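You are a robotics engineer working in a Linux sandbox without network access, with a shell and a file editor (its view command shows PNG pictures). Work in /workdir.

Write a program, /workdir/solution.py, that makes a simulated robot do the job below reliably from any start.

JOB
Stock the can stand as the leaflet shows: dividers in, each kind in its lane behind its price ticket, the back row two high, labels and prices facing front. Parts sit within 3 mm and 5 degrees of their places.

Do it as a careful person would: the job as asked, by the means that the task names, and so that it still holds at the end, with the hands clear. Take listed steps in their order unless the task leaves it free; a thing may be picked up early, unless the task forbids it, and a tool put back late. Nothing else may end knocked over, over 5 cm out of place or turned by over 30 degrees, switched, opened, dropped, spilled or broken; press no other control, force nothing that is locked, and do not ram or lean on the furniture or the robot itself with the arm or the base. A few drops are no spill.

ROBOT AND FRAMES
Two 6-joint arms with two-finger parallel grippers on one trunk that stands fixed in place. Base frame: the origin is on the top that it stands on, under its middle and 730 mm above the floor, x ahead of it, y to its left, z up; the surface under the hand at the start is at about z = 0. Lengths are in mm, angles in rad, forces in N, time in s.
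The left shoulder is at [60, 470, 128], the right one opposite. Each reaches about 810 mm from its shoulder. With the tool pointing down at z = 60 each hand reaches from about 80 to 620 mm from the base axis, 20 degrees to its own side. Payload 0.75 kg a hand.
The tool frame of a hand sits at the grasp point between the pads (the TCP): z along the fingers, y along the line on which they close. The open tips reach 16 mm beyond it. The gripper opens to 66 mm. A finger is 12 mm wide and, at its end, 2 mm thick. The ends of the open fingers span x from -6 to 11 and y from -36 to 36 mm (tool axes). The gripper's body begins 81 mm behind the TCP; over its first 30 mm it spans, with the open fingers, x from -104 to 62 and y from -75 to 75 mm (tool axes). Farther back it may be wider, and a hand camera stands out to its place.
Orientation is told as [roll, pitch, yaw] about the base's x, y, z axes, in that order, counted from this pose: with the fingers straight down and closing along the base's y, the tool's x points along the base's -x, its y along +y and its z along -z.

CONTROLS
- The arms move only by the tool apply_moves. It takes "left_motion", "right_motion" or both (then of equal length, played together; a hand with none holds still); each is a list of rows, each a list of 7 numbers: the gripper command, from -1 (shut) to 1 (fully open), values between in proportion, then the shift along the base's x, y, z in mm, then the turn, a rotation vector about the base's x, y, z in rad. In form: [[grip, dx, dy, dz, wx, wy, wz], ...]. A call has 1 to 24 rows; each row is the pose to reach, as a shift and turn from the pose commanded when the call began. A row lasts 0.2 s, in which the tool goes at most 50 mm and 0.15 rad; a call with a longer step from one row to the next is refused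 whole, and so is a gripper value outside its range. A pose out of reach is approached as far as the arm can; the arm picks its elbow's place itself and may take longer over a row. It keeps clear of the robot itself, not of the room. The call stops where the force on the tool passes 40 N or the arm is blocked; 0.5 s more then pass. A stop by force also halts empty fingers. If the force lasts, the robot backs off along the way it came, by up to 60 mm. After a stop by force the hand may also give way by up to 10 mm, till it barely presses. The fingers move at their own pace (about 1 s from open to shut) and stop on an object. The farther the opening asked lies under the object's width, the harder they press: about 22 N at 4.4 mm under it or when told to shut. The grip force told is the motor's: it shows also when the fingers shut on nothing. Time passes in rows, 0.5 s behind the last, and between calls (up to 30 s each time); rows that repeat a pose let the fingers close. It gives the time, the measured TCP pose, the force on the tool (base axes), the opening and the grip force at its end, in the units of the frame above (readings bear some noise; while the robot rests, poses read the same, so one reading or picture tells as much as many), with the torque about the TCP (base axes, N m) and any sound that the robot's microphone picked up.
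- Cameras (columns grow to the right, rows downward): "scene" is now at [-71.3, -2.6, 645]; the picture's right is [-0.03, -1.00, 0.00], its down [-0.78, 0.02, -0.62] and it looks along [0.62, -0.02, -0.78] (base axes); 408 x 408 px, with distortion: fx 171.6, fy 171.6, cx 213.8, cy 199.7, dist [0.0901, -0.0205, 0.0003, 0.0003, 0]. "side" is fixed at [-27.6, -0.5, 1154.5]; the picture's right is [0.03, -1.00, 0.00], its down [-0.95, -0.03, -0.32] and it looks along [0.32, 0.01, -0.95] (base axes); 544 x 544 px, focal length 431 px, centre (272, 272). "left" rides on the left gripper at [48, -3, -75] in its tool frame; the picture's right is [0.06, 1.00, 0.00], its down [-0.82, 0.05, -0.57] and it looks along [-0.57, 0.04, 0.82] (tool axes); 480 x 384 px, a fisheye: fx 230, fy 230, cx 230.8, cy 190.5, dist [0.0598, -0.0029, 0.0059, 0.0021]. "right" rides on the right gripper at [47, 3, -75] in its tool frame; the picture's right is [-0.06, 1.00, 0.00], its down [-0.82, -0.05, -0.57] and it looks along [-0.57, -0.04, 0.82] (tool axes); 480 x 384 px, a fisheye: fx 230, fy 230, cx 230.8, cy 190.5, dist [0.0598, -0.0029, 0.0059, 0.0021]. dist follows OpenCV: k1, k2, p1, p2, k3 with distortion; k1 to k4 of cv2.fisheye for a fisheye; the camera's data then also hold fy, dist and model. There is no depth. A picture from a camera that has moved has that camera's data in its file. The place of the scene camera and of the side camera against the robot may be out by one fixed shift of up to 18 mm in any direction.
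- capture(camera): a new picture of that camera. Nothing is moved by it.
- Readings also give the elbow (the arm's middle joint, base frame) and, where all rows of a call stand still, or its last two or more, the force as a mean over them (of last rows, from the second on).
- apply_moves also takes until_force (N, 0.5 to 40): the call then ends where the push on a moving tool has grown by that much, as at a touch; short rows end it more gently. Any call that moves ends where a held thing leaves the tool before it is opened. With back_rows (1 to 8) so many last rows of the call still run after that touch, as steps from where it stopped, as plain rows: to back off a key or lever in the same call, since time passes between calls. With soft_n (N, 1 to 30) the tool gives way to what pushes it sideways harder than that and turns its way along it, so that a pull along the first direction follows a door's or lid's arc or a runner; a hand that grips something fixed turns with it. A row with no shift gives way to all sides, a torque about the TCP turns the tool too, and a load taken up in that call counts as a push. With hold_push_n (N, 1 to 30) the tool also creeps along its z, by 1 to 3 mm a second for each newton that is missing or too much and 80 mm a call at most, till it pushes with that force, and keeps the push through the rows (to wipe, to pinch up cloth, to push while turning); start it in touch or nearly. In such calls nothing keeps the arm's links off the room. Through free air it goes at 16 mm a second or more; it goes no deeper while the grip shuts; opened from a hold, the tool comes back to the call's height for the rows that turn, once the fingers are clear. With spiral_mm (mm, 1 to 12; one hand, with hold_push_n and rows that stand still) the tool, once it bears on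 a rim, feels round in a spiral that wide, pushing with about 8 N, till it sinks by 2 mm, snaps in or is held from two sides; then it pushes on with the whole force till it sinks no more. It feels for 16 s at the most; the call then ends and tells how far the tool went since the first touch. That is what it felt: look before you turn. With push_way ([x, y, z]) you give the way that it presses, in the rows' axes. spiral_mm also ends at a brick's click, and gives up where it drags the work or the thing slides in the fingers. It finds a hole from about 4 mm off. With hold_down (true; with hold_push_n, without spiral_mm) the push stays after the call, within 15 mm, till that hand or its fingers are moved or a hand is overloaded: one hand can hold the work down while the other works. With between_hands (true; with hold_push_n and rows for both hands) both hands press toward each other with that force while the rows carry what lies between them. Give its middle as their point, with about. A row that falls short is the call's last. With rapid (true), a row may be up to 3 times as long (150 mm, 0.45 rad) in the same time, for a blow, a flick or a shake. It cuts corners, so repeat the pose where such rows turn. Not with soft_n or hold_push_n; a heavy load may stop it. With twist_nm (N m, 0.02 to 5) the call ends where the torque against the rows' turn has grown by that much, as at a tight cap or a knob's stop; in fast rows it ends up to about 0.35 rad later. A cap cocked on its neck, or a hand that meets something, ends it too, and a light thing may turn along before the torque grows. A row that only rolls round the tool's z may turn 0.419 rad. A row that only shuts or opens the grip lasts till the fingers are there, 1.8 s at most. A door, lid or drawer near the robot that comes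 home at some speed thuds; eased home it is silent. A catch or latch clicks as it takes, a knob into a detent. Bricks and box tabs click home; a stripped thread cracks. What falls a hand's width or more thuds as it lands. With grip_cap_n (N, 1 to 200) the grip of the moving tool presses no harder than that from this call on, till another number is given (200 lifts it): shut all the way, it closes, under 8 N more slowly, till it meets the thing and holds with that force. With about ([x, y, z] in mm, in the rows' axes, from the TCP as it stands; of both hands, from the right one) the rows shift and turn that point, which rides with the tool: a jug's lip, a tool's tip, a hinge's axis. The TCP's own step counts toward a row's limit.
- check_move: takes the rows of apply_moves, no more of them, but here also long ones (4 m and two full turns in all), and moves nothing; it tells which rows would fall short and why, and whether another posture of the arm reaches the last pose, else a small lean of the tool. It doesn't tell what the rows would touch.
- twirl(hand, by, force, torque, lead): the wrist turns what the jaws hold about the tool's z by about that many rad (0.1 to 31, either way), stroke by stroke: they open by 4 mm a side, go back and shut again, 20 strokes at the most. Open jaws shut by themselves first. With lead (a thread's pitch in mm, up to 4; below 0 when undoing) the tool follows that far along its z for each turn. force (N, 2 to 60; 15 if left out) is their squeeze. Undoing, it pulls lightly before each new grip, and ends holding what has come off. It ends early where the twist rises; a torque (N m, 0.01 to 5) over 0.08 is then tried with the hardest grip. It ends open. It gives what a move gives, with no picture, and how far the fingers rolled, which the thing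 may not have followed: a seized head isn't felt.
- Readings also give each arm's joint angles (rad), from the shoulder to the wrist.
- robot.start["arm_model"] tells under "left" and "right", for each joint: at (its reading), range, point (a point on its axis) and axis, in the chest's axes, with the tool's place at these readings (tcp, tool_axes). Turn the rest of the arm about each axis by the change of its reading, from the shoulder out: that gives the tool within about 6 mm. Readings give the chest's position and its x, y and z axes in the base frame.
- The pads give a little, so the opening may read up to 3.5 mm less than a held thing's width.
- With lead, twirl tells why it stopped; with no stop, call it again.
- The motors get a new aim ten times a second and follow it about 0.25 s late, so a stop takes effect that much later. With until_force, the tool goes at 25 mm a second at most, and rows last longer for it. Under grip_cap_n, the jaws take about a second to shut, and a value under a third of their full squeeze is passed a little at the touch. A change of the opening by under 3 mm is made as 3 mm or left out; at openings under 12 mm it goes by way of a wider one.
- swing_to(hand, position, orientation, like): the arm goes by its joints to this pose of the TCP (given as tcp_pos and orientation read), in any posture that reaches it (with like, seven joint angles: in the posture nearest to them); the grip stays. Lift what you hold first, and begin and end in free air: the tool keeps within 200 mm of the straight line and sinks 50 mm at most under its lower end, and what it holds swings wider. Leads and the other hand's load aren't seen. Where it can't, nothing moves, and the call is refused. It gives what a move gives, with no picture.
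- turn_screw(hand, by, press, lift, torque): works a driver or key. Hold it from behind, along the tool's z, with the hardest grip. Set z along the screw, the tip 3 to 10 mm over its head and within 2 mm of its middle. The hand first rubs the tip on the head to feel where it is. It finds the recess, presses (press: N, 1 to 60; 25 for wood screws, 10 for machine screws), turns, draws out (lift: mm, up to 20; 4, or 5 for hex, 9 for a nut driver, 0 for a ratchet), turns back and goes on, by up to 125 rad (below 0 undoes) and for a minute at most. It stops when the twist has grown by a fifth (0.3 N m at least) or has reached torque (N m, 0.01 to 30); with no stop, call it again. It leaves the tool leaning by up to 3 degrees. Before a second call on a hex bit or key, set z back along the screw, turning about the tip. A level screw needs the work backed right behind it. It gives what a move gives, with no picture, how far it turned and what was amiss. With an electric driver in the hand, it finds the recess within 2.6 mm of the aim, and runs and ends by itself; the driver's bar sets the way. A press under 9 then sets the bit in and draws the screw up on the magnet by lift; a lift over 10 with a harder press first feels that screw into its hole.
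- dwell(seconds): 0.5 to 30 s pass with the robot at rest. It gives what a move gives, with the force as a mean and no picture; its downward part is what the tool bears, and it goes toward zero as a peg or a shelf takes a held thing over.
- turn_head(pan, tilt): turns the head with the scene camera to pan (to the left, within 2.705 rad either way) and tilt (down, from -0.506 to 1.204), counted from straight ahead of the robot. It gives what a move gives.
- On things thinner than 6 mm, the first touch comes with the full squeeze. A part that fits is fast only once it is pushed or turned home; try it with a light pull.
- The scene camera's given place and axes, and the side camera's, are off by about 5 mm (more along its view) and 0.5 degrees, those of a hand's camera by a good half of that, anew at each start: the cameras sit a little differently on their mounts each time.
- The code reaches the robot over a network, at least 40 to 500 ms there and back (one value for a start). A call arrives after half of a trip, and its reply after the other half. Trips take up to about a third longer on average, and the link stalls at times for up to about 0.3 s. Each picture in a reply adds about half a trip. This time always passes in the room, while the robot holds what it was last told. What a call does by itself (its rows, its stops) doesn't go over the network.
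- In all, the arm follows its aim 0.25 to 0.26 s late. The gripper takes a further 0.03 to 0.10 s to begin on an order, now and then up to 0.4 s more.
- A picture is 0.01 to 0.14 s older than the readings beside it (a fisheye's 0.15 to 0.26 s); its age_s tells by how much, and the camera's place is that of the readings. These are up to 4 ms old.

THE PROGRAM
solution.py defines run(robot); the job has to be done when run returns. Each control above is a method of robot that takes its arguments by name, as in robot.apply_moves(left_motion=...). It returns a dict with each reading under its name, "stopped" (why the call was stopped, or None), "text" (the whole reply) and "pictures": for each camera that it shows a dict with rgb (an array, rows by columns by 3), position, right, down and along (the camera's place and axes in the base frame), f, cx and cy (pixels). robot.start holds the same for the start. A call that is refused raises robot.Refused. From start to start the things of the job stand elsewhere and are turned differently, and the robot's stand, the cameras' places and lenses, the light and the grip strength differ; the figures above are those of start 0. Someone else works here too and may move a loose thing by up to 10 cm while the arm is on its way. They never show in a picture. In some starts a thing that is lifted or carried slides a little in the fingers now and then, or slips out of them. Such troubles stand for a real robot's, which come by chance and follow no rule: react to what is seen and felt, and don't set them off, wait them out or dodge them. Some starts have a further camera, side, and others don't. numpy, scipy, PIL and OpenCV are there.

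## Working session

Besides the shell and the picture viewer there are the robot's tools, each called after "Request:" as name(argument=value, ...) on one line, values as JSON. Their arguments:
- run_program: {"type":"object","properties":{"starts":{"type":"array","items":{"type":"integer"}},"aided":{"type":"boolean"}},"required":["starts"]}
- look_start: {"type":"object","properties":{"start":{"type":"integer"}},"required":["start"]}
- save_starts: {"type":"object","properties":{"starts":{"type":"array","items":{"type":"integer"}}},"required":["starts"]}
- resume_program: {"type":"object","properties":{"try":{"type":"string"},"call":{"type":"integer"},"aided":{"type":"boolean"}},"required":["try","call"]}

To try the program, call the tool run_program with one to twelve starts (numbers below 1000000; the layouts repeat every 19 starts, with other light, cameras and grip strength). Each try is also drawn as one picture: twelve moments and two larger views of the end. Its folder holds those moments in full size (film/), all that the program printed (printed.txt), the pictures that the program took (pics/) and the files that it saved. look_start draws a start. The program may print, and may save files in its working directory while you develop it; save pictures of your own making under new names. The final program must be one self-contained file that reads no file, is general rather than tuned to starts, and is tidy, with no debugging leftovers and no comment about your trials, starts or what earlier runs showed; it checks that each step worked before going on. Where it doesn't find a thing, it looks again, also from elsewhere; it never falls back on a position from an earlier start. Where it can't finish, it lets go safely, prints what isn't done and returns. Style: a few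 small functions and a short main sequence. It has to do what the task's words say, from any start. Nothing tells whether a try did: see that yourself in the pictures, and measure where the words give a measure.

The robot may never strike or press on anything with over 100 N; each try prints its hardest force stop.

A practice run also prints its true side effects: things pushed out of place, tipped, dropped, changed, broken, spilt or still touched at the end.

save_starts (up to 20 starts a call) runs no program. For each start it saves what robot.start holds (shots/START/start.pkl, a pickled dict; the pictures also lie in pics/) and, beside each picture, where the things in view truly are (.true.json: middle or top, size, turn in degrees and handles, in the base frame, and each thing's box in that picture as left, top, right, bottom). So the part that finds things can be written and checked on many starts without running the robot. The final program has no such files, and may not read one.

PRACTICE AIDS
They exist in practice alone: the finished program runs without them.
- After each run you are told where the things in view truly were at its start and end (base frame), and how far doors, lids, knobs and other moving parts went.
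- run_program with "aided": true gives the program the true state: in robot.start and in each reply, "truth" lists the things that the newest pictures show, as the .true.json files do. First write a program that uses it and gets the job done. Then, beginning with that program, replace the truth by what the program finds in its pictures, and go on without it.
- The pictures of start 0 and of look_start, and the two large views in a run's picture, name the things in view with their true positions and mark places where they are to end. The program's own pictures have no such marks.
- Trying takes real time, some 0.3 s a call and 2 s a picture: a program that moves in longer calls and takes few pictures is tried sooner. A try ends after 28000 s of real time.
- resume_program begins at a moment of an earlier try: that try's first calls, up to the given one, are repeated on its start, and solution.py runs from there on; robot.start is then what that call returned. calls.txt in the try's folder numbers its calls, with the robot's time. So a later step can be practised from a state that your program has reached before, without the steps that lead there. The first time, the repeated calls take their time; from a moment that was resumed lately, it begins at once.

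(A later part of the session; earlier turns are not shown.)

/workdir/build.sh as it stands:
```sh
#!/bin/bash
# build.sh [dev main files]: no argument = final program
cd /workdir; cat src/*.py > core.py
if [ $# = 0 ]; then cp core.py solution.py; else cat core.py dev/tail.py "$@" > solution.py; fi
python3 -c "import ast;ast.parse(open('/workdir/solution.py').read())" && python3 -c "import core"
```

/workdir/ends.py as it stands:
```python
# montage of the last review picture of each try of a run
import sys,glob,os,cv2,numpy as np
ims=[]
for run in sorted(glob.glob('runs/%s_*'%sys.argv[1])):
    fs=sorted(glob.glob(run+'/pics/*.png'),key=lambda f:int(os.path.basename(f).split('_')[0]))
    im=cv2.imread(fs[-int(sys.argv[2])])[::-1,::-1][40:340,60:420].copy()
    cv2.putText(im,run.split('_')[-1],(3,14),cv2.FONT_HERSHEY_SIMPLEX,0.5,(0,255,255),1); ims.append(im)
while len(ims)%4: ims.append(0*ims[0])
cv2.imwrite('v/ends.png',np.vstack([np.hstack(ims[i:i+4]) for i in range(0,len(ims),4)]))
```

View /workdir/v/ends.png

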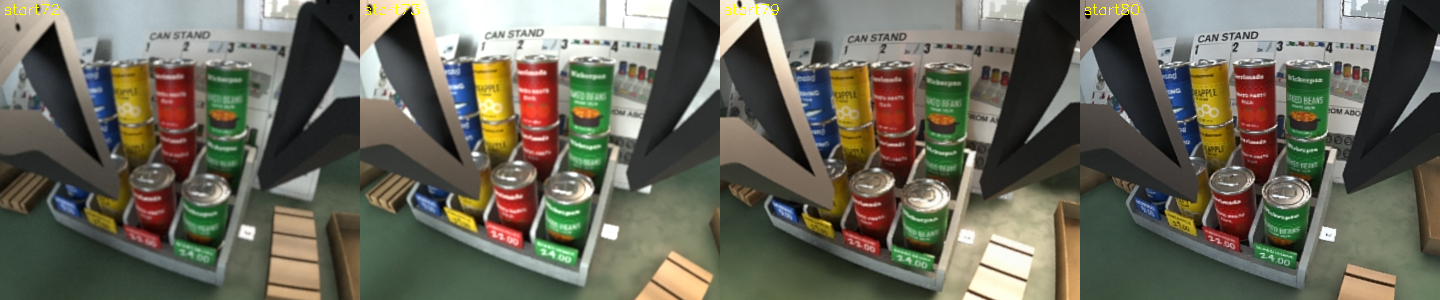

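```bash
cd /workdir && ./lg 035_start79 455 463 xxx 190; grep "found green can" runs/035_start79/dev.txt; cat t93.py | head -30; python3 t93.py 035 | tail -20
```

```text
[456] glide left [22.7 16.6 127.4] miss [0.9 1.2 -0.6 0.3 0.1 0. ] op 66.0 F [1.0, -1.4, -3.4]
[457] look left sure sup 0.78 amt 224 bias [0.5 -0.2 -0.1 -0. 0.1 -0. ] jump [-0.4 0.3 0.3 0.1 0. 0.1]
[457] sight red can True sup 0.60 amt 70 tint [49.3 54. ] pose [52.5 -36.9 17.4 -0. -0. -0.1] step [-0.1 -1.5 -0. -0. -0. 0. ] 
[457] label 0 match 0.75
[457] PLAN red can right head 60 tilt 20 from [52.3 -36.5 17.4 -0.1] to [51.4 -34.1 17.4 0. ]
[458] glide left [-3.6 388.8 260. ] miss [-1.1 0.9 -1.6 0.2 -0.1 -0.1] op 66.0 F [4.2, -1.2, 1.3]
[459] glide right [22.2 -88.4 127.4] miss [-1.2 0.6 -0.9 -0.1 0. -0.1] op 66.0 F [-1.2, -1.3, 0.8]
[460] look right sure sup 0.68 amt 329 bias [0.2 0.4 -0.2 0.1 0. 0. ] jump [-0.3 0.2 0.4 -0. -0. -0.1]
[460] sight red can True sup 0.75 amt 76 tint [62. 63.] pose [52.1 -35. 17.5 -0. -0. -0.1] step [-0.2 1.5 0.2 -0. -0. -0. ] 
[460] label 1 match 0.81
[460] ===== green can [51.4 -102.3 17.4]
[460] PLAN green can right head 60 tilt 20 from [134.5 -411.3 6.4 -54.1] to [51.4 -102.3 17.4 0. ]
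[461] glide right [72.6 -416.7 116.3] miss [0.5 -0.7 -1.2 -0.3 0.3 -0.1] op 66.0 F [1.1, 0.4, -3.3]
[462] look right UNSURE sup 0.51 amt 16 bias [0. 0. 0. 0. -0. 0.] jump [0.3 -0.3 -0.1 0. -0. 0.1]
[462] sight green can False sup 0.34 amt 74 tint [28.7 59. ] pose [136.1 -411.8 4.8 0.3 -2.1 -54.1] step [1.6 -0.5 -1.6 -0. 0. -0. ] TRUE [379. -439. 48.] yaw -54 tilt 0 z 4.0
[462] PRINT the green can is not where it was
[462] WITHDRAW
[463] glide right [73.5 -417.7 170. ] miss [-0.6 -0.2 -0.6 0.1 0.2 -0.1] op 66.0 F [3.3, 2.0, -1.1]
[61 118s]  found green can 0.52 [  55.4 -321.8    5.2  -32. ] 
[61 118s]  found green can 0.62 [  50.  -404.5    5.1  -28. ] 
[61 118s]  found green can 0.55 [ 134.5 -411.3    6.4  -54.1] 
[505 1160s]  found green can 0.52 [  50.2 -405.4    5.2  -27. ] 
[505 1160s]  found green can 0.61 [ 133.6 -412.3    5.3  -53.2] 
[704 1605s]  found green can 0.53 [  46.4 -391.7    5.2  -30. ] 
# placing errors of lower cans (first inspect after let_go): in hand at release, seen, true; in the hand's heading axes
from load import *
import re,sys
np.set_printoptions(precision=2)
E=[]
for run in sorted(sum([glob.glob('runs/%s_*'%r) for r in sys.argv[1:]],[])):
    L=pickle.load(open(run+'/dev.pkl','rb')); lines=open(run+'/dev.txt').read().split('\n'); cur=None
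    byc={r['call']:r for r in L['views']}
    try: b=true_base(L)
    except: continue
    for i,l in enumerate(lines):
        m=re.search(r'PLAN (\w+) (\w+) (\w+) head (\S+) tilt (\S+) from \[([^\]]*)\] to \[([^\]]*)\]',l)
        if m: cur=m
        if l.endswith('LET_GO') and cur and cur[2]=='can':
            nx=next((x for x in lines[i:i+8] if 'sight' in x and ' can ' in x),None); to=np.array(cur[7].split(),float)
            if not nx or to[0]<0 or to[2]>100: continue
            p=np.array(re.search(r'pose \[([^\]]*)',nx)[1].split(),float); t=re.search(r'TRUE \[([^\]]*)',nx)
            at=re.search(r'at \[([^\]]*)',lines[i-1]); at=np.array(at[1].split(),float) if at else p*np.nan
            if np.linalg.norm(p[:2]-to[:2])>10: continue
            tp=np.array([round(to[0]-.4),round(to[1]/PITCH*68)])
            t=carry(b,np.array(t[1].split(),float))[:2]-tp if t else np.full(2,np.nan); R=flat(0,0,0,-float(cur[4])*DEG)[:2,:2]
            eye=byc[int(nx[1:].split()[0])]['pose'][:2,3]; S=flat(0,0,0,-np.arctan2(*(to[:2]-eye)[::-1]))[:2,:2]
            E.append(np.r_[cur[3]=='left',float(cur[5]),to[0]>100,R@(at[:2]-to[:2]),R@(p[:2]-to[:2]),R@t,t,S@(p[:2]-to[:2]-t)])
E=np.array(E); print('columns: at(2) seen(2) true(2) [heading axes]  true xy(2)  seen-true along sight(2)')
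for k,g in (('R back',E[(E[:,0]==0)&(E[:,2]==1)]),('R front',E[(E[:,0]==0)&(E[:,2]==0)]),('L back',E[(E[:,0]==1)&(E[:,2]==1)]),('L front',E[(E[:,0]==1)&(E[:,2]==0)]),('tilt>25',E[E[:,1]>25]),('tilt<25',E[E[:,1]<25])):
    s=np.hypot(g[:,5],g[:,6]); print(k,len(g),'mean',np.nanmean(g[:,3:],0),'\n        sd',np.nanstd(g[:,3:],0),'seen >1.3,1.6,2:',[(s>x).sum() for x in (1.3,1.6,2)])
t=np.hypot(E[:,9],E[:,10]); s=np.hypot(E[:,5],E[:,6]); print([(round(a,1),round(b,1)) for a,b in zip(s,t) if b>2.1 or a>2])
columns: at(2) seen(2) true(2) [heading axes]  true xy(2)  seen-true along sight(2)
R back 12 mean [-0.12  0.   -0.17  0.27 -0.35  0.23 -0.5  -0.12 -0.05 -0.09] 
        sd [0.45 0.74 0.77 0.73 0.67 0.87 0.71 0.78 0.49 0.28] seen >1.3,1.6,2: [np.int64(3), np.int64(2), np.int64(0)]
R front 10 mean [-0.34  0.14  0.28  0.35  0.03  0.24 -0.22  0.22  0.3   0.25] 
        sd [0.37 0.5  0.81 0.64 0.79 0.65 0.63 0.79 0.47 0.34] seen >1.3,1.6,2: [np.int64(3), np.int64(1), np.int64(0)]
L back 6 mean [ 0.24  0.1   0.86  0.03  0.14  0.14  0.2   0.    0.74 -0.14] 
        sd [0.6  0.55 0.53 0.54 0.53 0.53 0.75 0.   0.45 0.46] seen >1.3,1.6,2: [np.int64(1), np.int64(1), np.int64(0)]
L front 6 mean [0.81 0.08 1.45 0.22 0.52 0.3  0.2  0.   0.63 0.04] 
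        sd [0.61 0.43 0.76 0.61 0.53 0.6  0.75 0.63 0.32 0.08] seen >1.3,1.6,2: [np.int64(4), np.int64(3), np.int64(1)]
tilt>25 12 mean [-0.1   0.03  0.07  0.1  -0.25  0.19 -0.45  0.    0.27 -0.1 ] 
        sd [0.58 0.68 1.04 0.71 0.66 0.8  0.78 0.6  0.67 0.37] seen >1.3,1.6,2: [np.int64(3), np.int64(3), np.int64(0)]
tilt<25 22 mean [0.12 0.09 0.63 0.32 0.22 0.25 0.06 0.06 0.39 0.14] 
        sd [0.65 0.54 0.83 0.61 0.72 0.61 0.66 0.75 0.42 0.32] seen >1.3,1.6,2: [np.int64(8), np.int64(4), np.int64(1)]
[(np.float64(3.0), np.float64(nan))]
```

```bash
cd /workdir && ./build.sh && cp -r src src_bak_036 && cp solution.py final_036.py && wc -l solution.py && awk 'length>120' solution.py | head; grep -n -i "truth\|pickle\|open(\|debug\|start [0-9]\|trial\|run 0" solution.py; python3 -m pyflakes solution.py 2>&1 | head; sed -n 1,40p solution.py
```

```text
1797 solution.py
        "222222222221112222222222222222222222222222224655445555556556565555555456745542222222222222222222222222222222222222222222",
        "222222222235555566777632222222222222222222354455455555555544553455555455454465322322222222233433333333333332222222211111",
        "222222222236666666666632222222222222222222322333333332222222233333333333333333222332233322234676544333333333233332211110",
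        "222222222223333333333223322222222222222222224555455555445445455555455455544432222222222222222222222221111111122222222222",
        "222222222249999999999952221222222222222222355555555556656656654565565565455565422222222222223444444444444444444443333333",
        "222222222248888999999842222222222222222222222223332222222333333222222223333222222222222222224799999999999999999887654444",
        "444443333333333333333333333333333333333333333223322222223232223322333322322233333333333333333333333333333333333333333444",
        "223343344444455555655543333333333333333333330222121221212321122132303220331133333333333333333333333222322233222223332222",
        "011233333344454444444433333333333333333333345655544555444445665544566544444444333333333333334664344324334454554554321110",
        "444333333322332222234444433333333333333333333444444444444444444444444444444433333333333333333333333333333333333333333344",
python3.13: No module named pyflakes
"""Stocks the can stand: dividers, price tickets, back row, front row, top row.

All places are given in the stand's frame: the origin is on the table under the middle of the
stand's front, x points to its back, y to the robot's left, z up. A part's frame has its origin
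in the middle of its foot and lies parallel to the stand's when the part is in its place.
"""
import collections
import functools
import itertools

import cv2
import numpy as np
from scipy.linalg import block_diag
from scipy.spatial import ConvexHull
from scipy.spatial.transform import Rotation

DEG = np.pi / 180


# ---------------------------------------------------------------- poses

def pose(shift=(0, 0, 0), turn=(0, 0, 0)):
    """A 4 x 4 pose from a shift and a rotation vector."""
    T = np.eye(4)
    T[:3, :3] = cv2.Rodrigues(np.array(turn, float))[0]
    T[:3, 3] = shift
    return T


def flat(x, y, z=0.0, yaw=0.0):
    return pose((x, y, z), (0, 0, yaw))


def frame(origin, axes):
    """The pose with this origin and these (rounded) axes."""
    u, _, v = np.linalg.svd(np.array(axes, float).T)
    T = pose(origin)
    T[:3, :3] = u @ v
    return T
```

Request:
run_program(starts=[81,82,83,84,85,86,87,88,89,90])

```text
start 81: the program ran to its end; ended at 2140 s after 1129 calls; force stops 0; side effects: none; picture: runs/036_start81/film.png
truly, at the start (base frame, mm): divider middle [447.0, 181.0, 52.0], turned -101.0 degrees; divider middle [442.0, 154.0, 52.0], turned -101.0 degrees; divider middle [436.0, 126.0, 52.0], turned -101.0 degrees; blue price ticket middle [306.0, -287.0, 27.0], turned -95.0 degrees; yellow price ticket middle [226.0, -281.0, 27.0], turned -95.0 degrees; red price ticket middle [345.0, -290.0, 27.0], turned -95.0 degrees; green price ticket middle [266.0, -284.0, 27.0], turned -95.0 degrees; herring can middle [283.0, 371.0, 48.0], turned -64.0 degrees; pineapple can middle [279.0, -508.0, 48.0], turned -65.0 degrees; tomato paste can middle [354.0, 277.0, 48.0], turned -96.0 degrees; baked beans can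 middle [361.0, -520.0, 48.0], turned -122.0 degrees; herring can middle [436.0, 266.0, 48.0], turned -147.0 degrees; pineapple can middle [455.0, -451.0, 48.0], turned -112.0 degrees; tomato paste can middle [365.0, 359.0, 48.0], turned -108.0 degrees; baked beans can middle [443.0, -533.0, 48.0], turned -149.0 degrees; herring can middle [447.0, 348.0, 48.0], turned -147.0 degrees
truly, at the end (base frame, mm): divider middle [388.0, -148.0, 53.0], turned -90.0 degrees; divider middle [388.0, -12.0, 53.0], turned -90.0 degrees; divider middle [388.0, -80.0, 53.0], turned -90.0 degrees; blue price ticket middle [307.0, 21.0, 34.0], turned -90.0 degrees; yellow price ticket middle [306.0, -45.0, 34.0], turned -90.0 degrees; red price ticket middle [307.0, -114.0, 34.0], turned -90.0 degrees; green price ticket middle [307.0, -182.0, 34.0], turned -90.0 degrees; herring can middle [428.0, 21.0, 181.0], turned -90.0 degrees; pineapple can middle [428.0, -46.0, 181.0], turned -89.0 degrees; tomato paste can middle [427.0, -114.0, 97.0], turned -89.0 degrees; baked beans can middle [347.0, -182.0, 62.0], turned -90.0 degrees; herring can middle [427.0, 21.0, 97.0], turned -90.0 degrees; pineapple can middle [427.0, -46.0, 97.0], turned -90.0 degrees; tomato paste can middle [427.0, -114.0, 181.0], turned -90.0 degrees; baked beans can middle [427.0, -182.0, 97.0], turned -90.0 degrees; herring can middle [346.0, 22.0, 62.0], turned -91.0 degrees
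the red can is not in the left hand
the red can is not where it was
the red can is not in the right hand
the red can is not in the right hand

start 82: the program ran to its end; ended at 1630 s after 753 calls; force stops 0; side effects: none; picture: runs/036_start82/film.png
truly, at the start (base frame, mm): divider middle [460.0, 189.0, 52.0], turned -79.0 degrees; divider middle [465.0, 161.0, 52.0], turned -79.0 degrees; divider middle [471.0, 134.0, 52.0], turned -79.0 degrees; blue price ticket middle [406.0, -312.0, 27.0], turned -91.0 degrees; yellow price ticket middle [326.0, -310.0, 27.0], turned -91.0 degrees; red price ticket middle [446.0, -312.0, 27.0], turned -91.0 degrees; green price ticket middle [366.0, -311.0, 27.0], turned -91.0 degrees; herring can middle [281.0, 359.0, 48.0], turned -58.0 degrees; pineapple can middle [397.0, -531.0, 48.0], turned -49.0 degrees; tomato paste can middle [362.0, 275.0, 48.0], turned -90.0 degrees; baked beans can middle [479.0, -520.0, 48.0], turned -106.0 degrees; herring can middle [445.0, 273.0, 48.0], turned -140.0 degrees; pineapple can middle [551.0, -428.0, 48.0], turned -96.0 degrees; tomato paste can middle [364.0, 358.0, 48.0], turned -101.0 degrees; baked beans can middle [562.0, -510.0, 48.0], turned -133.0 degrees; herring can middle [447.0, 356.0, 48.0], turned -141.0 degrees
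truly, at the end (base frame, mm): divider middle [388.0, -12.0, 53.0], turned -90.0 degrees; divider middle [388.0, -80.0, 53.0], turned -90.0 degrees; divider middle [388.0, -148.0, 53.0], turned -90.0 degrees; blue price ticket middle [305.0, 21.0, 34.0], turned -90.0 degrees; yellow price ticket middle [307.0, -47.0, 34.0], turned -90.0 degrees; red price ticket middle [307.0, -115.0, 34.0], turned -90.0 degrees; green price ticket middle [307.0, -183.0, 34.0], turned -90.0 degrees; herring can middle [427.0, 22.0, 97.0], turned -89.0 degrees; pineapple can middle [347.0, -48.0, 62.0], turned -89.0 degrees; tomato paste can middle [347.0, -115.0, 62.0], turned -90.0 degrees; baked beans can middle [347.0, -182.0, 62.0], turned -92.0 degrees; herring can middle [347.0, 22.0, 62.0], turned -90.0 degrees; pineapple can middle [426.0, -47.0, 97.0], turned -89.0 degrees; tomato paste can middle [428.0, -115.0, 181.0], turned -90.0 degrees; baked beans can middle [426.0, -182.0, 97.0], turned -90.0 degrees; herring can middle [427.0, 22.0, 181.0], turned -90.0 degrees

start 83: the program ran to its end; ended at 1621 s after 752 calls; force stops 0; side effects: none; picture: runs/036_start83/film.png
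truly, at the start (base frame, mm): divider middle [383.0, 159.0, 52.0], turned -85.0 degrees; divider middle [385.0, 131.0, 52.0], turned -85.0 degrees; divider middle [388.0, 104.0, 52.0], turned -85.0 degrees; blue price ticket middle [303.0, -333.0, 27.0], turned -91.0 degrees; yellow price ticket middle [223.0, -332.0, 27.0], turned -91.0 degrees; red price ticket middle [343.0, -333.0, 27.0], turned -91.0 degrees; green price ticket middle [263.0, -332.0, 27.0], turned -91.0 degrees; herring can middle [269.0, 358.0, 48.0], turned -51.0 degrees; pineapple can middle [255.0, -505.0, 48.0], turned -56.0 degrees; tomato paste can middle [359.0, 283.0, 48.0], turned -83.0 degrees; baked beans can middle [338.0, -504.0, 48.0], turned -113.0 degrees; herring can middle [442.0, 290.0, 48.0], turned -134.0 degrees; pineapple can middle [420.0, -421.0, 48.0], turned -102.0 degrees; tomato paste can middle [351.0, 365.0, 48.0], turned -95.0 degrees; baked beans can middle [421.0, -504.0, 48.0], turned -140.0 degrees; herring can middle [434.0, 373.0, 48.0], turned -134.0 degrees
truly, at the end (base frame, mm): divider middle [388.0, -12.0, 53.0], turned -90.0 degrees; divider middle [388.0, -148.0, 53.0], turned -90.0 degrees; divider middle [388.0, -79.0, 53.0], turned -90.0 degrees; blue price ticket middle [306.0, 21.0, 34.0], turned -90.0 degrees; yellow price ticket middle [306.0, -47.0, 34.0], turned -90.0 degrees; red price ticket middle [306.0, -114.0, 34.0], turned -90.0 degrees; green price ticket middle [307.0, -183.0, 34.0], turned -90.0 degrees; herring can middle [427.0, 23.0, 97.0], turned -90.0 degrees; pineapple can middle [427.0, -46.0, 181.0], turned -89.0 degrees; tomato paste can middle [348.0, -115.0, 62.0], turned -90.0 degrees; baked beans can middle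 [347.0, -182.0, 62.0], turned -91.0 degrees; herring can middle [347.0, 22.0, 62.0], turned -90.0 degrees; pineapple can middle [427.0, -46.0, 97.0], turned -90.0 degrees; tomato paste can middle [427.0, -114.0, 181.0], turned -90.0 degrees; baked beans can middle [427.0, -182.0, 97.0], turned -90.0 degrees; herring can middle [427.0, 22.0, 181.0], turned -90.0 degrees

start 84: the program ran to its end; ended at 1672 s after 863 calls; force stops 0; side effects: none; picture: runs/036_start84/film.png
truly, at the start (base frame, mm): divider middle [393.0, 223.0, 52.0], turned -87.0 degrees; divider middle [395.0, 195.0, 52.0], turned -87.0 degrees; divider middle [396.0, 167.0, 52.0], turned -87.0 degrees; blue price ticket middle [404.0, -236.0, 27.0], turned -81.0 degrees; yellow price ticket middle [325.0, -249.0, 27.0], turned -81.0 degrees; red price ticket middle [443.0, -230.0, 27.0], turned -81.0 degrees; green price ticket middle [364.0, -242.0, 27.0], turned -81.0 degrees; herring can middle [295.0, 435.0, 48.0], turned -74.0 degrees; pineapple can middle [253.0, -491.0, 48.0], turned -57.0 degrees; tomato paste can middle [350.0, 332.0, 48.0], turned -105.0 degrees; baked beans can middle [336.0, -492.0, 48.0], turned -115.0 degrees; herring can middle [429.0, 307.0, 48.0], turned -156.0 degrees; pineapple can middle [421.0, -411.0, 48.0], turned -104.0 degrees; tomato paste can middle [375.0, 411.0, 48.0], turned -117.0 degrees; baked beans can middle [419.0, -494.0, 48.0], turned -141.0 degrees; herring can middle [454.0, 386.0, 48.0], turned -157.0 degrees
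truly, at the end (base frame, mm): divider middle [388.0, -30.0, 53.0], turned -90.0 degrees; divider middle [388.0, 38.0, 53.0], turned -90.0 degrees; divider middle [388.0, -98.0, 53.0], turned -90.0 degrees; blue price ticket middle [306.0, 71.0, 34.0], turned -91.0 degrees; yellow price ticket middle [306.0, 3.0, 34.0], turned -90.0 degrees; red price ticket middle [306.0, -64.0, 34.0], turned -90.0 degrees; green price ticket middle [306.0, -133.0, 34.0], turned -90.0 degrees; herring can middle [426.0, 72.0, 181.0], turned -91.0 degrees; pineapple can middle [428.0, 5.0, 181.0], turned -89.0 degrees; tomato paste can middle [346.0, -62.0, 62.0], turned -90.0 degrees; baked beans can middle [427.0, -132.0, 181.0], turned -89.0 degrees; herring can middle [426.0, 72.0, 97.0], turned -90.0 degrees; pineapple can middle [348.0, 3.0, 62.0], turned -90.0 degrees; tomato paste can middle [428.0, -63.0, 181.0], turned -90.0 degrees; baked beans can middle [347.0, -133.0, 62.0], turned -90.0 degrees; herring can middle [347.0, 72.0, 62.0], turned -90.0 degrees
the white divider is not in the right hand
the blue can is not in the left hand

start 85: the program ran to its end; ended at 1367 s after 666 calls; force stops 0; side effects: none; picture: runs/036_start85/film.png
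truly, at the start (base frame, mm): divider middle [315.0, 214.0, 52.0], turned -77.0 degrees; divider middle [321.0, 187.0, 52.0], turned -77.0 degrees; divider middle [327.0, 160.0, 52.0], turned -77.0 degrees; blue price ticket middle [420.0, -252.0, 27.0], turned -93.0 degrees; yellow price ticket middle [340.0, -247.0, 27.0], turned -93.0 degrees; red price ticket middle [460.0, -254.0, 27.0], turned -93.0 degrees; green price ticket middle [380.0, -250.0, 27.0], turned -93.0 degrees; herring can middle [293.0, 392.0, 48.0], turned -49.0 degrees; pineapple can middle [235.0, -444.0, 48.0], turned -57.0 degrees; tomato paste can middle [386.0, 321.0, 48.0], turned -80.0 degrees; baked beans can middle [318.0, -445.0, 48.0], turned -114.0 degrees; herring can middle [469.0, 332.0, 48.0], turned -131.0 degrees; pineapple can middle [403.0, -363.0, 48.0], turned -104.0 degrees; tomato paste can middle [375.0, 403.0, 48.0], turned -92.0 degrees; baked beans can middle [401.0, -446.0, 48.0], turned -141.0 degrees; herring can middle [457.0, 415.0, 48.0], turned -132.0 degrees
truly, at the end (base frame, mm): divider middle [388.0, -97.0, 53.0], turned -90.0 degrees; divider middle [388.0, -30.0, 53.0], turned -90.0 degrees; divider middle [388.0, 38.0, 53.0], turned -90.0 degrees; blue price ticket middle [307.0, 71.0, 34.0], turned -90.0 degrees; yellow price ticket middle [307.0, 4.0, 34.0], turned -90.0 degrees; red price ticket middle [307.0, -63.0, 34.0], turned -90.0 degrees; green price ticket middle [307.0, -133.0, 34.0], turned -90.0 degrees; herring can middle [427.0, 71.0, 97.0], turned -90.0 degrees; pineapple can middle [427.0, 4.0, 181.0], turned -90.0 degrees; tomato paste can middle [349.0, -64.0, 62.0], turned -89.0 degrees; baked beans can middle [346.0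, -132.0, 62.0], turned -90.0 degrees; herring can middle [346.0, 72.0, 62.0], turned -90.0 degrees; pineapple can middle [427.0, 4.0, 97.0], turned -90.0 degrees; tomato paste can middle [427.0, -64.0, 181.0], turned -90.0 degrees; baked beans can middle [426.0, -132.0, 97.0], turned -91.0 degrees; herring can middle [427.0, 71.0, 181.0], turned -89.0 degrees

start 86: the program ran to its end; ended at 2288 s after 1197 calls; force stops 0; side effects: cs paste front on the floor; picture: runs/036_start86/film.png
truly, at the start (base frame, mm): divider middle [319.0, 126.0, 52.0], turned -75.0 degrees; divider middle [326.0, 99.0, 52.0], turned -75.0 degrees; divider middle [334.0, 72.0, 52.0], turned -75.0 degrees; blue price ticket middle [262.0, -306.0, 27.0], turned -113.0 degrees; yellow price ticket middle [188.0, -274.0, 27.0], turned -113.0 degrees; red price ticket middle [299.0, -322.0, 27.0], turned -113.0 degrees; green price ticket middle [225.0, -290.0, 27.0], turned -113.0 degrees; herring can middle [248.0, 324.0, 48.0], turned -52.0 degrees; pineapple can middle [290.0, -549.0, 48.0], turned -50.0 degrees; tomato paste can middle [337.0, 248.0, 48.0], turned -84.0 degrees; baked beans can middle [372.0, -540.0, 48.0], turned -107.0 degrees; herring can middle [420.0, 255.0, 48.0], turned -134.0 degrees; pineapple can middle [445.0, -448.0, 48.0], turned -96.0 degrees; tomato paste can middle [331.0, 331.0, 48.0], turned -95.0 degrees; baked beans can middle [455.0, -530.0, 48.0], turned -133.0 degrees; herring can middle [413.0, 337.0, 48.0], turned -135.0 degrees
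truly, at the end (base frame, mm): divider middle [388.0, -62.0, 53.0], turned -90.0 degrees; divider middle [388.0, -130.0, 53.0], turned -90.0 degrees; divider middle [388.0, -198.0, 53.0], turned -90.0 degrees; blue price ticket middle [305.0, -29.0, 34.0], turned -90.0 degrees; yellow price ticket middle [305.0, -97.0, 34.0], turned -90.0 degrees; red price ticket middle [306.0, -163.0, 34.0], turned -90.0 degrees; green price ticket middle [307.0, -232.0, 34.0], turned -90.0 degrees; herring can middle [347.0, -28.0, 62.0], turned -90.0 degrees; pineapple can middle [428.0, -97.0, 181.0], turned -90.0 degrees; tomato paste can middle [346.0, -165.0, 62.0], turned -90.0 degrees; baked beans can middle [347.0, -231.0, 62.0], turned -91.0 degrees; herring can middle [426.0, -27.0, 97.0], turned -90.0 degrees; pineapple can middle [428.0, -97.0, 97.0], turned -89.0 degrees; tomato paste can middle [-777.0, -134.0, -703.0], turned 50.0 degrees; baked beans can middle [427.0, -232.0, 97.0], turned -90.0 degrees; herring can middle [426.0, -27.0, 181.0], turned -90.0 degrees
the yellow can is not in the right hand
the red can is not in the right hand
not all parts were found
not all parts were found
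the green can is not in the right hand
no red can is within reach
not all parts were found
not all parts were found
no red can is within reach
no red can is within reach
no red can is within reach
no red can is within reach
Not done: the red can at [131. -34. 137.] mm in the stand

start 87: the program ran to its end; ended at 1779 s after 863 calls; force stops 0; side effects: none; picture: runs/036_start87/film.png
truly, at the start (base frame, mm): divider middle [400.0, 223.0, 52.0], turned -103.0 degrees; divider middle [393.0, 196.0, 52.0], turned -103.0 degrees; divider middle [387.0, 169.0, 52.0], turned -103.0 degrees; blue price ticket middle [341.0, -261.0, 27.0], turned -84.0 degrees; yellow price ticket middle [262.0, -269.0, 27.0], turned -84.0 degrees; red price ticket middle [381.0, -257.0, 27.0], turned -84.0 degrees; green price ticket middle [302.0, -265.0, 27.0], turned -84.0 degrees; herring can middle [239.0, 437.0, 48.0], turned -72.0 degrees; pineapple can middle [288.0, -475.0, 48.0], turned -48.0 degrees; tomato paste can middle [297.0, 335.0, 48.0], turned -104.0 degrees; baked beans can middle [370.0, -463.0, 48.0], turned -105.0 degrees; herring can middle [377.0, 313.0, 48.0], turned -155.0 degrees; pineapple can middle [440.0, -369.0, 48.0], turned -95.0 degrees; tomato paste can middle [319.0, 415.0, 48.0], turned -116.0 degrees; baked beans can middle [452.0, -451.0, 48.0], turned -132.0 degrees; herring can middle [399.0, 393.0, 48.0], turned -155.0 degrees
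truly, at the end (base frame, mm): divider middle [388.0, -98.0, 53.0], turned -90.0 degrees; divider middle [388.0, -30.0, 53.0], turned -90.0 degrees; divider middle [388.0, 38.0, 53.0], turned -90.0 degrees; blue price ticket middle [306.0, 71.0, 34.0], turned -91.0 degrees; yellow price ticket middle [306.0, 3.0, 34.0], turned -90.0 degrees; red price ticket middle [307.0, -64.0, 34.0], turned -90.0 degrees; green price ticket middle [307.0, -133.0, 34.0], turned -90.0 degrees; herring can middle [428.0, 71.0, 181.0], turned -90.0 degrees; pineapple can middle [427.0, 4.0, 97.0], turned -90.0 degrees; tomato paste can middle [347.0, -63.0, 62.0], turned -90.0 degrees; baked beans can middle [347.0, -133.0, 62.0], turned -90.0 degrees; herring can middle [428.0, 72.0, 97.0], turned -90.0 degrees; pineapple can middle [347.0, 4.0, 62.0], turned -90.0 degrees; tomato paste can middle [426.0, -65.0, 181.0], turned -92.0 degrees; baked beans can middle [426.0, -133.0, 97.0], turned -90.0 degrees; herring can middle [348.0, 72.0, 62.0], turned -90.0 degrees
the red can is not where it was
the green can is not in the right hand

start 88: the program ran to its end; ended at 1353 s after 708 calls; force stops 0; side effects: none; picture: runs/036_start88/film.png
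truly, at the start (base frame, mm): divider middle [251.0, 187.0, 52.0], turned -60.0 degrees; divider middle [265.0, 163.0, 52.0], turned -60.0 degrees; divider middle [279.0, 139.0, 52.0], turned -60.0 degrees; blue price ticket middle [366.0, -246.0, 27.0], turned -76.0 degrees; yellow price ticket middle [288.0, -265.0, 27.0], turned -76.0 degrees; red price ticket middle [405.0, -236.0, 27.0], turned -76.0 degrees; green price ticket middle [327.0, -255.0, 27.0], turned -76.0 degrees; herring can middle [249.0, 422.0, 48.0], turned -59.0 degrees; pineapple can middle [320.0, -482.0, 48.0], turned -43.0 degrees; tomato paste can middle [328.0, 335.0, 48.0], turned -91.0 degrees; baked beans can middle [401.0, -464.0, 48.0], turned -101.0 degrees; herring can middle [411.0, 331.0, 48.0], turned -142.0 degrees; pineapple can middle [463.0, -364.0, 48.0], turned -90.0 degrees; tomato paste can middle [332.0, 418.0, 48.0], turned -103.0 degrees; baked beans can middle [481.0, -445.0, 48.0], turned -127.0 degrees; herring can middle [415.0, 414.0, 48.0], turned -143.0 degrees
truly, at the end (base frame, mm): divider middle [388.0, -30.0, 53.0], turned -90.0 degrees; divider middle [388.0, 38.0, 53.0], turned -90.0 degrees; divider middle [388.0, -98.0, 53.0], turned -90.0 degrees; blue price ticket middle [305.0, 71.0, 34.0], turned -90.0 degrees; yellow price ticket middle [305.0, 3.0, 34.0], turned -90.0 degrees; red price ticket middle [306.0, -65.0, 34.0], turned -90.0 degrees; green price ticket middle [307.0, -133.0, 34.0], turned -90.0 degrees; herring can middle [347.0, 72.0, 62.0], turned -90.0 degrees; pineapple can middle [427.0, 4.0, 97.0], turned -89.0 degrees; tomato paste can middle [347.0, -66.0, 62.0], turned -90.0 degrees; baked beans can middle [346.0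, -132.0, 62.0], turned -90.0 degrees; herring can middle [428.0, 72.0, 97.0], turned -90.0 degrees; pineapple can middle [347.0, 3.0, 62.0], turned -90.0 degrees; tomato paste can middle [428.0, -64.0, 181.0], turned -89.0 degrees; baked beans can middle [426.0, -133.0, 97.0], turned -90.0 degrees; herring can middle [428.0, 73.0, 181.0], turned -90.0 degrees
the green can is not in the right hand

start 89: the program ran to its end; ended at 1257 s after 630 calls; force stops 0; side effects: none; picture: runs/036_start89/film.png
truly, at the start (base frame, mm): divider middle [265.0, 236.0, 52.0], turned -119.0 degrees; divider middle [252.0, 212.0, 52.0], turned -119.0 degrees; divider middle [238.0, 187.0, 52.0], turned -119.0 degrees; blue price ticket middle [318.0, -243.0, 27.0], turned -81.0 degrees; yellow price ticket middle [239.0, -256.0, 27.0], turned -81.0 degrees; red price ticket middle [357.0, -237.0, 27.0], turned -81.0 degrees; green price ticket middle [278.0, -250.0, 27.0], turned -81.0 degrees; herring can middle [240.0, 421.0, 48.0], turned -51.0 degrees; pineapple can middle [255.0, -459.0, 48.0], turned -62.0 degrees; tomato paste can middle [330.0, 346.0, 48.0], turned -83.0 degrees; baked beans can middle [337.0, -467.0, 48.0], turned -119.0 degrees; herring can middle [413.0, 354.0, 48.0], turned -134.0 degrees; pineapple can middle [428.0, -393.0, 48.0], turned -108.0 degrees; tomato paste can middle [322.0, 429.0, 48.0], turned -95.0 degrees; baked beans can middle [420.0, -476.0, 48.0], turned -146.0 degrees; herring can middle [405.0, 437.0, 48.0], turned -134.0 degrees
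truly, at the end (base frame, mm): divider middle [338.0, -97.0, 53.0], turned -90.0 degrees; divider middle [338.0, -30.0, 53.0], turned -90.0 degrees; divider middle [338.0, 38.0, 53.0], turned -90.0 degrees; blue price ticket middle [256.0, 72.0, 34.0], turned -90.0 degrees; yellow price ticket middle [255.0, 4.0, 34.0], turned -90.0 degrees; red price ticket middle [256.0, -64.0, 34.0], turned -90.0 degrees; green price ticket middle [256.0, -132.0, 34.0], turned -90.0 degrees; herring can middle [377.0, 72.0, 181.0], turned -90.0 degrees; pineapple can middle [378.0, 4.0, 181.0], turned -90.0 degrees; tomato paste can middle [377.0, -64.0, 97.0], turned -90.0 degrees; baked beans can middle [377.0, -132.0, 181.0], turned -90.0 degrees; herring can middle [377.0, 73.0, 97.0], turned -91.0 degrees; pineapple can middle [297.0, 5.0, 62.0], turned -89.0 degrees; tomato paste can middle [378.0, -63.0, 181.0], turned -90.0 degrees; baked beans can middle [297.0, -132.0, 62.0], turned -92.0 degrees; herring can middle [297.0, 72.0, 62.0], turned -90.0 degrees

start 90: the program ran to its end; ended at 1629 s after 727 calls; force stops 0; side effects: none; picture: runs/036_start90/film.png
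truly, at the start (base frame, mm): divider middle [351.0, 214.0, 52.0], turned -86.0 degrees; divider middle [353.0, 187.0, 52.0], turned -86.0 degrees; divider middle [356.0, 159.0, 52.0], turned -86.0 degrees; blue price ticket middle [394.0, -260.0, 27.0], turned -108.0 degrees; yellow price ticket middle [317.0, -236.0, 27.0], turned -108.0 degrees; red price ticket middle [432.0, -273.0, 27.0], turned -108.0 degrees; green price ticket middle [355.0, -248.0, 27.0], turned -108.0 degrees; herring can middle [247.0, 422.0, 48.0], turned -60.0 degrees; pineapple can middle [273.0, -455.0, 48.0], turned -56.0 degrees; tomato paste can middle [325.0, 335.0, 48.0], turned -92.0 degrees; baked beans can middle [356.0, -454.0, 48.0], turned -113.0 degrees; herring can middle [408.0, 330.0, 48.0], turned -142.0 degrees; pineapple can middle [439.0, -371.0, 48.0], turned -103.0 degrees; tomato paste can middle [330.0, 418.0, 48.0], turned -103.0 degrees; baked beans can middle [439.0, -454.0, 48.0], turned -140.0 degrees; herring can middle [412.0, 413.0, 48.0], turned -143.0 degrees
truly, at the end (base frame, mm): divider middle [388.0, -98.0, 53.0], turned -90.0 degrees; divider middle [388.0, -30.0, 53.0], turned -90.0 degrees; divider middle [388.0, 38.0, 53.0], turned -90.0 degrees; blue price ticket middle [307.0, 72.0, 34.0], turned -90.0 degrees; yellow price ticket middle [306.0, 3.0, 34.0], turned -90.0 degrees; red price ticket middle [306.0, -64.0, 34.0], turned -90.0 degrees; green price ticket middle [306.0, -132.0, 34.0], turned -90.0 degrees; herring can middle [348.0, 72.0, 62.0], turned -90.0 degrees; pineapple can middle [428.0, 5.0, 181.0], turned -90.0 degrees; tomato paste can middle [347.0, -64.0, 62.0], turned -90.0 degrees; baked beans can middle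 [427.0, -132.0, 181.0], turned -91.0 degrees; herring can middle [428.0, 72.0, 97.0], turned -91.0 degrees; pineapple can middle [347.0, 5.0, 62.0], turned -90.0 degrees; tomato paste can middle [427.0, -65.0, 181.0], turned -91.0 degrees; baked beans can middle [347.0, -131.0, 62.0], turned -90.0 degrees; herring can middle [428.0, 72.0, 181.0], turned -90.0 degrees
the red can is not where it was
```

```bash
cd /workdir && cmp solution.py final_036.py && echo same && python3 ends.py 036 2 && cp v/ends.png v/ends2.png && python3 ends.py 036 1 && ls runs/036_start86 && grep -n -i "left the tool\|thud\|sound" runs/036_start86/calls.txt | head; sed -n 1,5p runs/036_start86/calls.txt | cut -c1-200
```

```text
same
calls.txt
film
film.png
pics
printed.txt
solution.py
1 1.2 s turn_head
2 1.2 s capture
3 4.2 s apply_moves
4 9.0 s apply_moves
5 9.1 s capture
```

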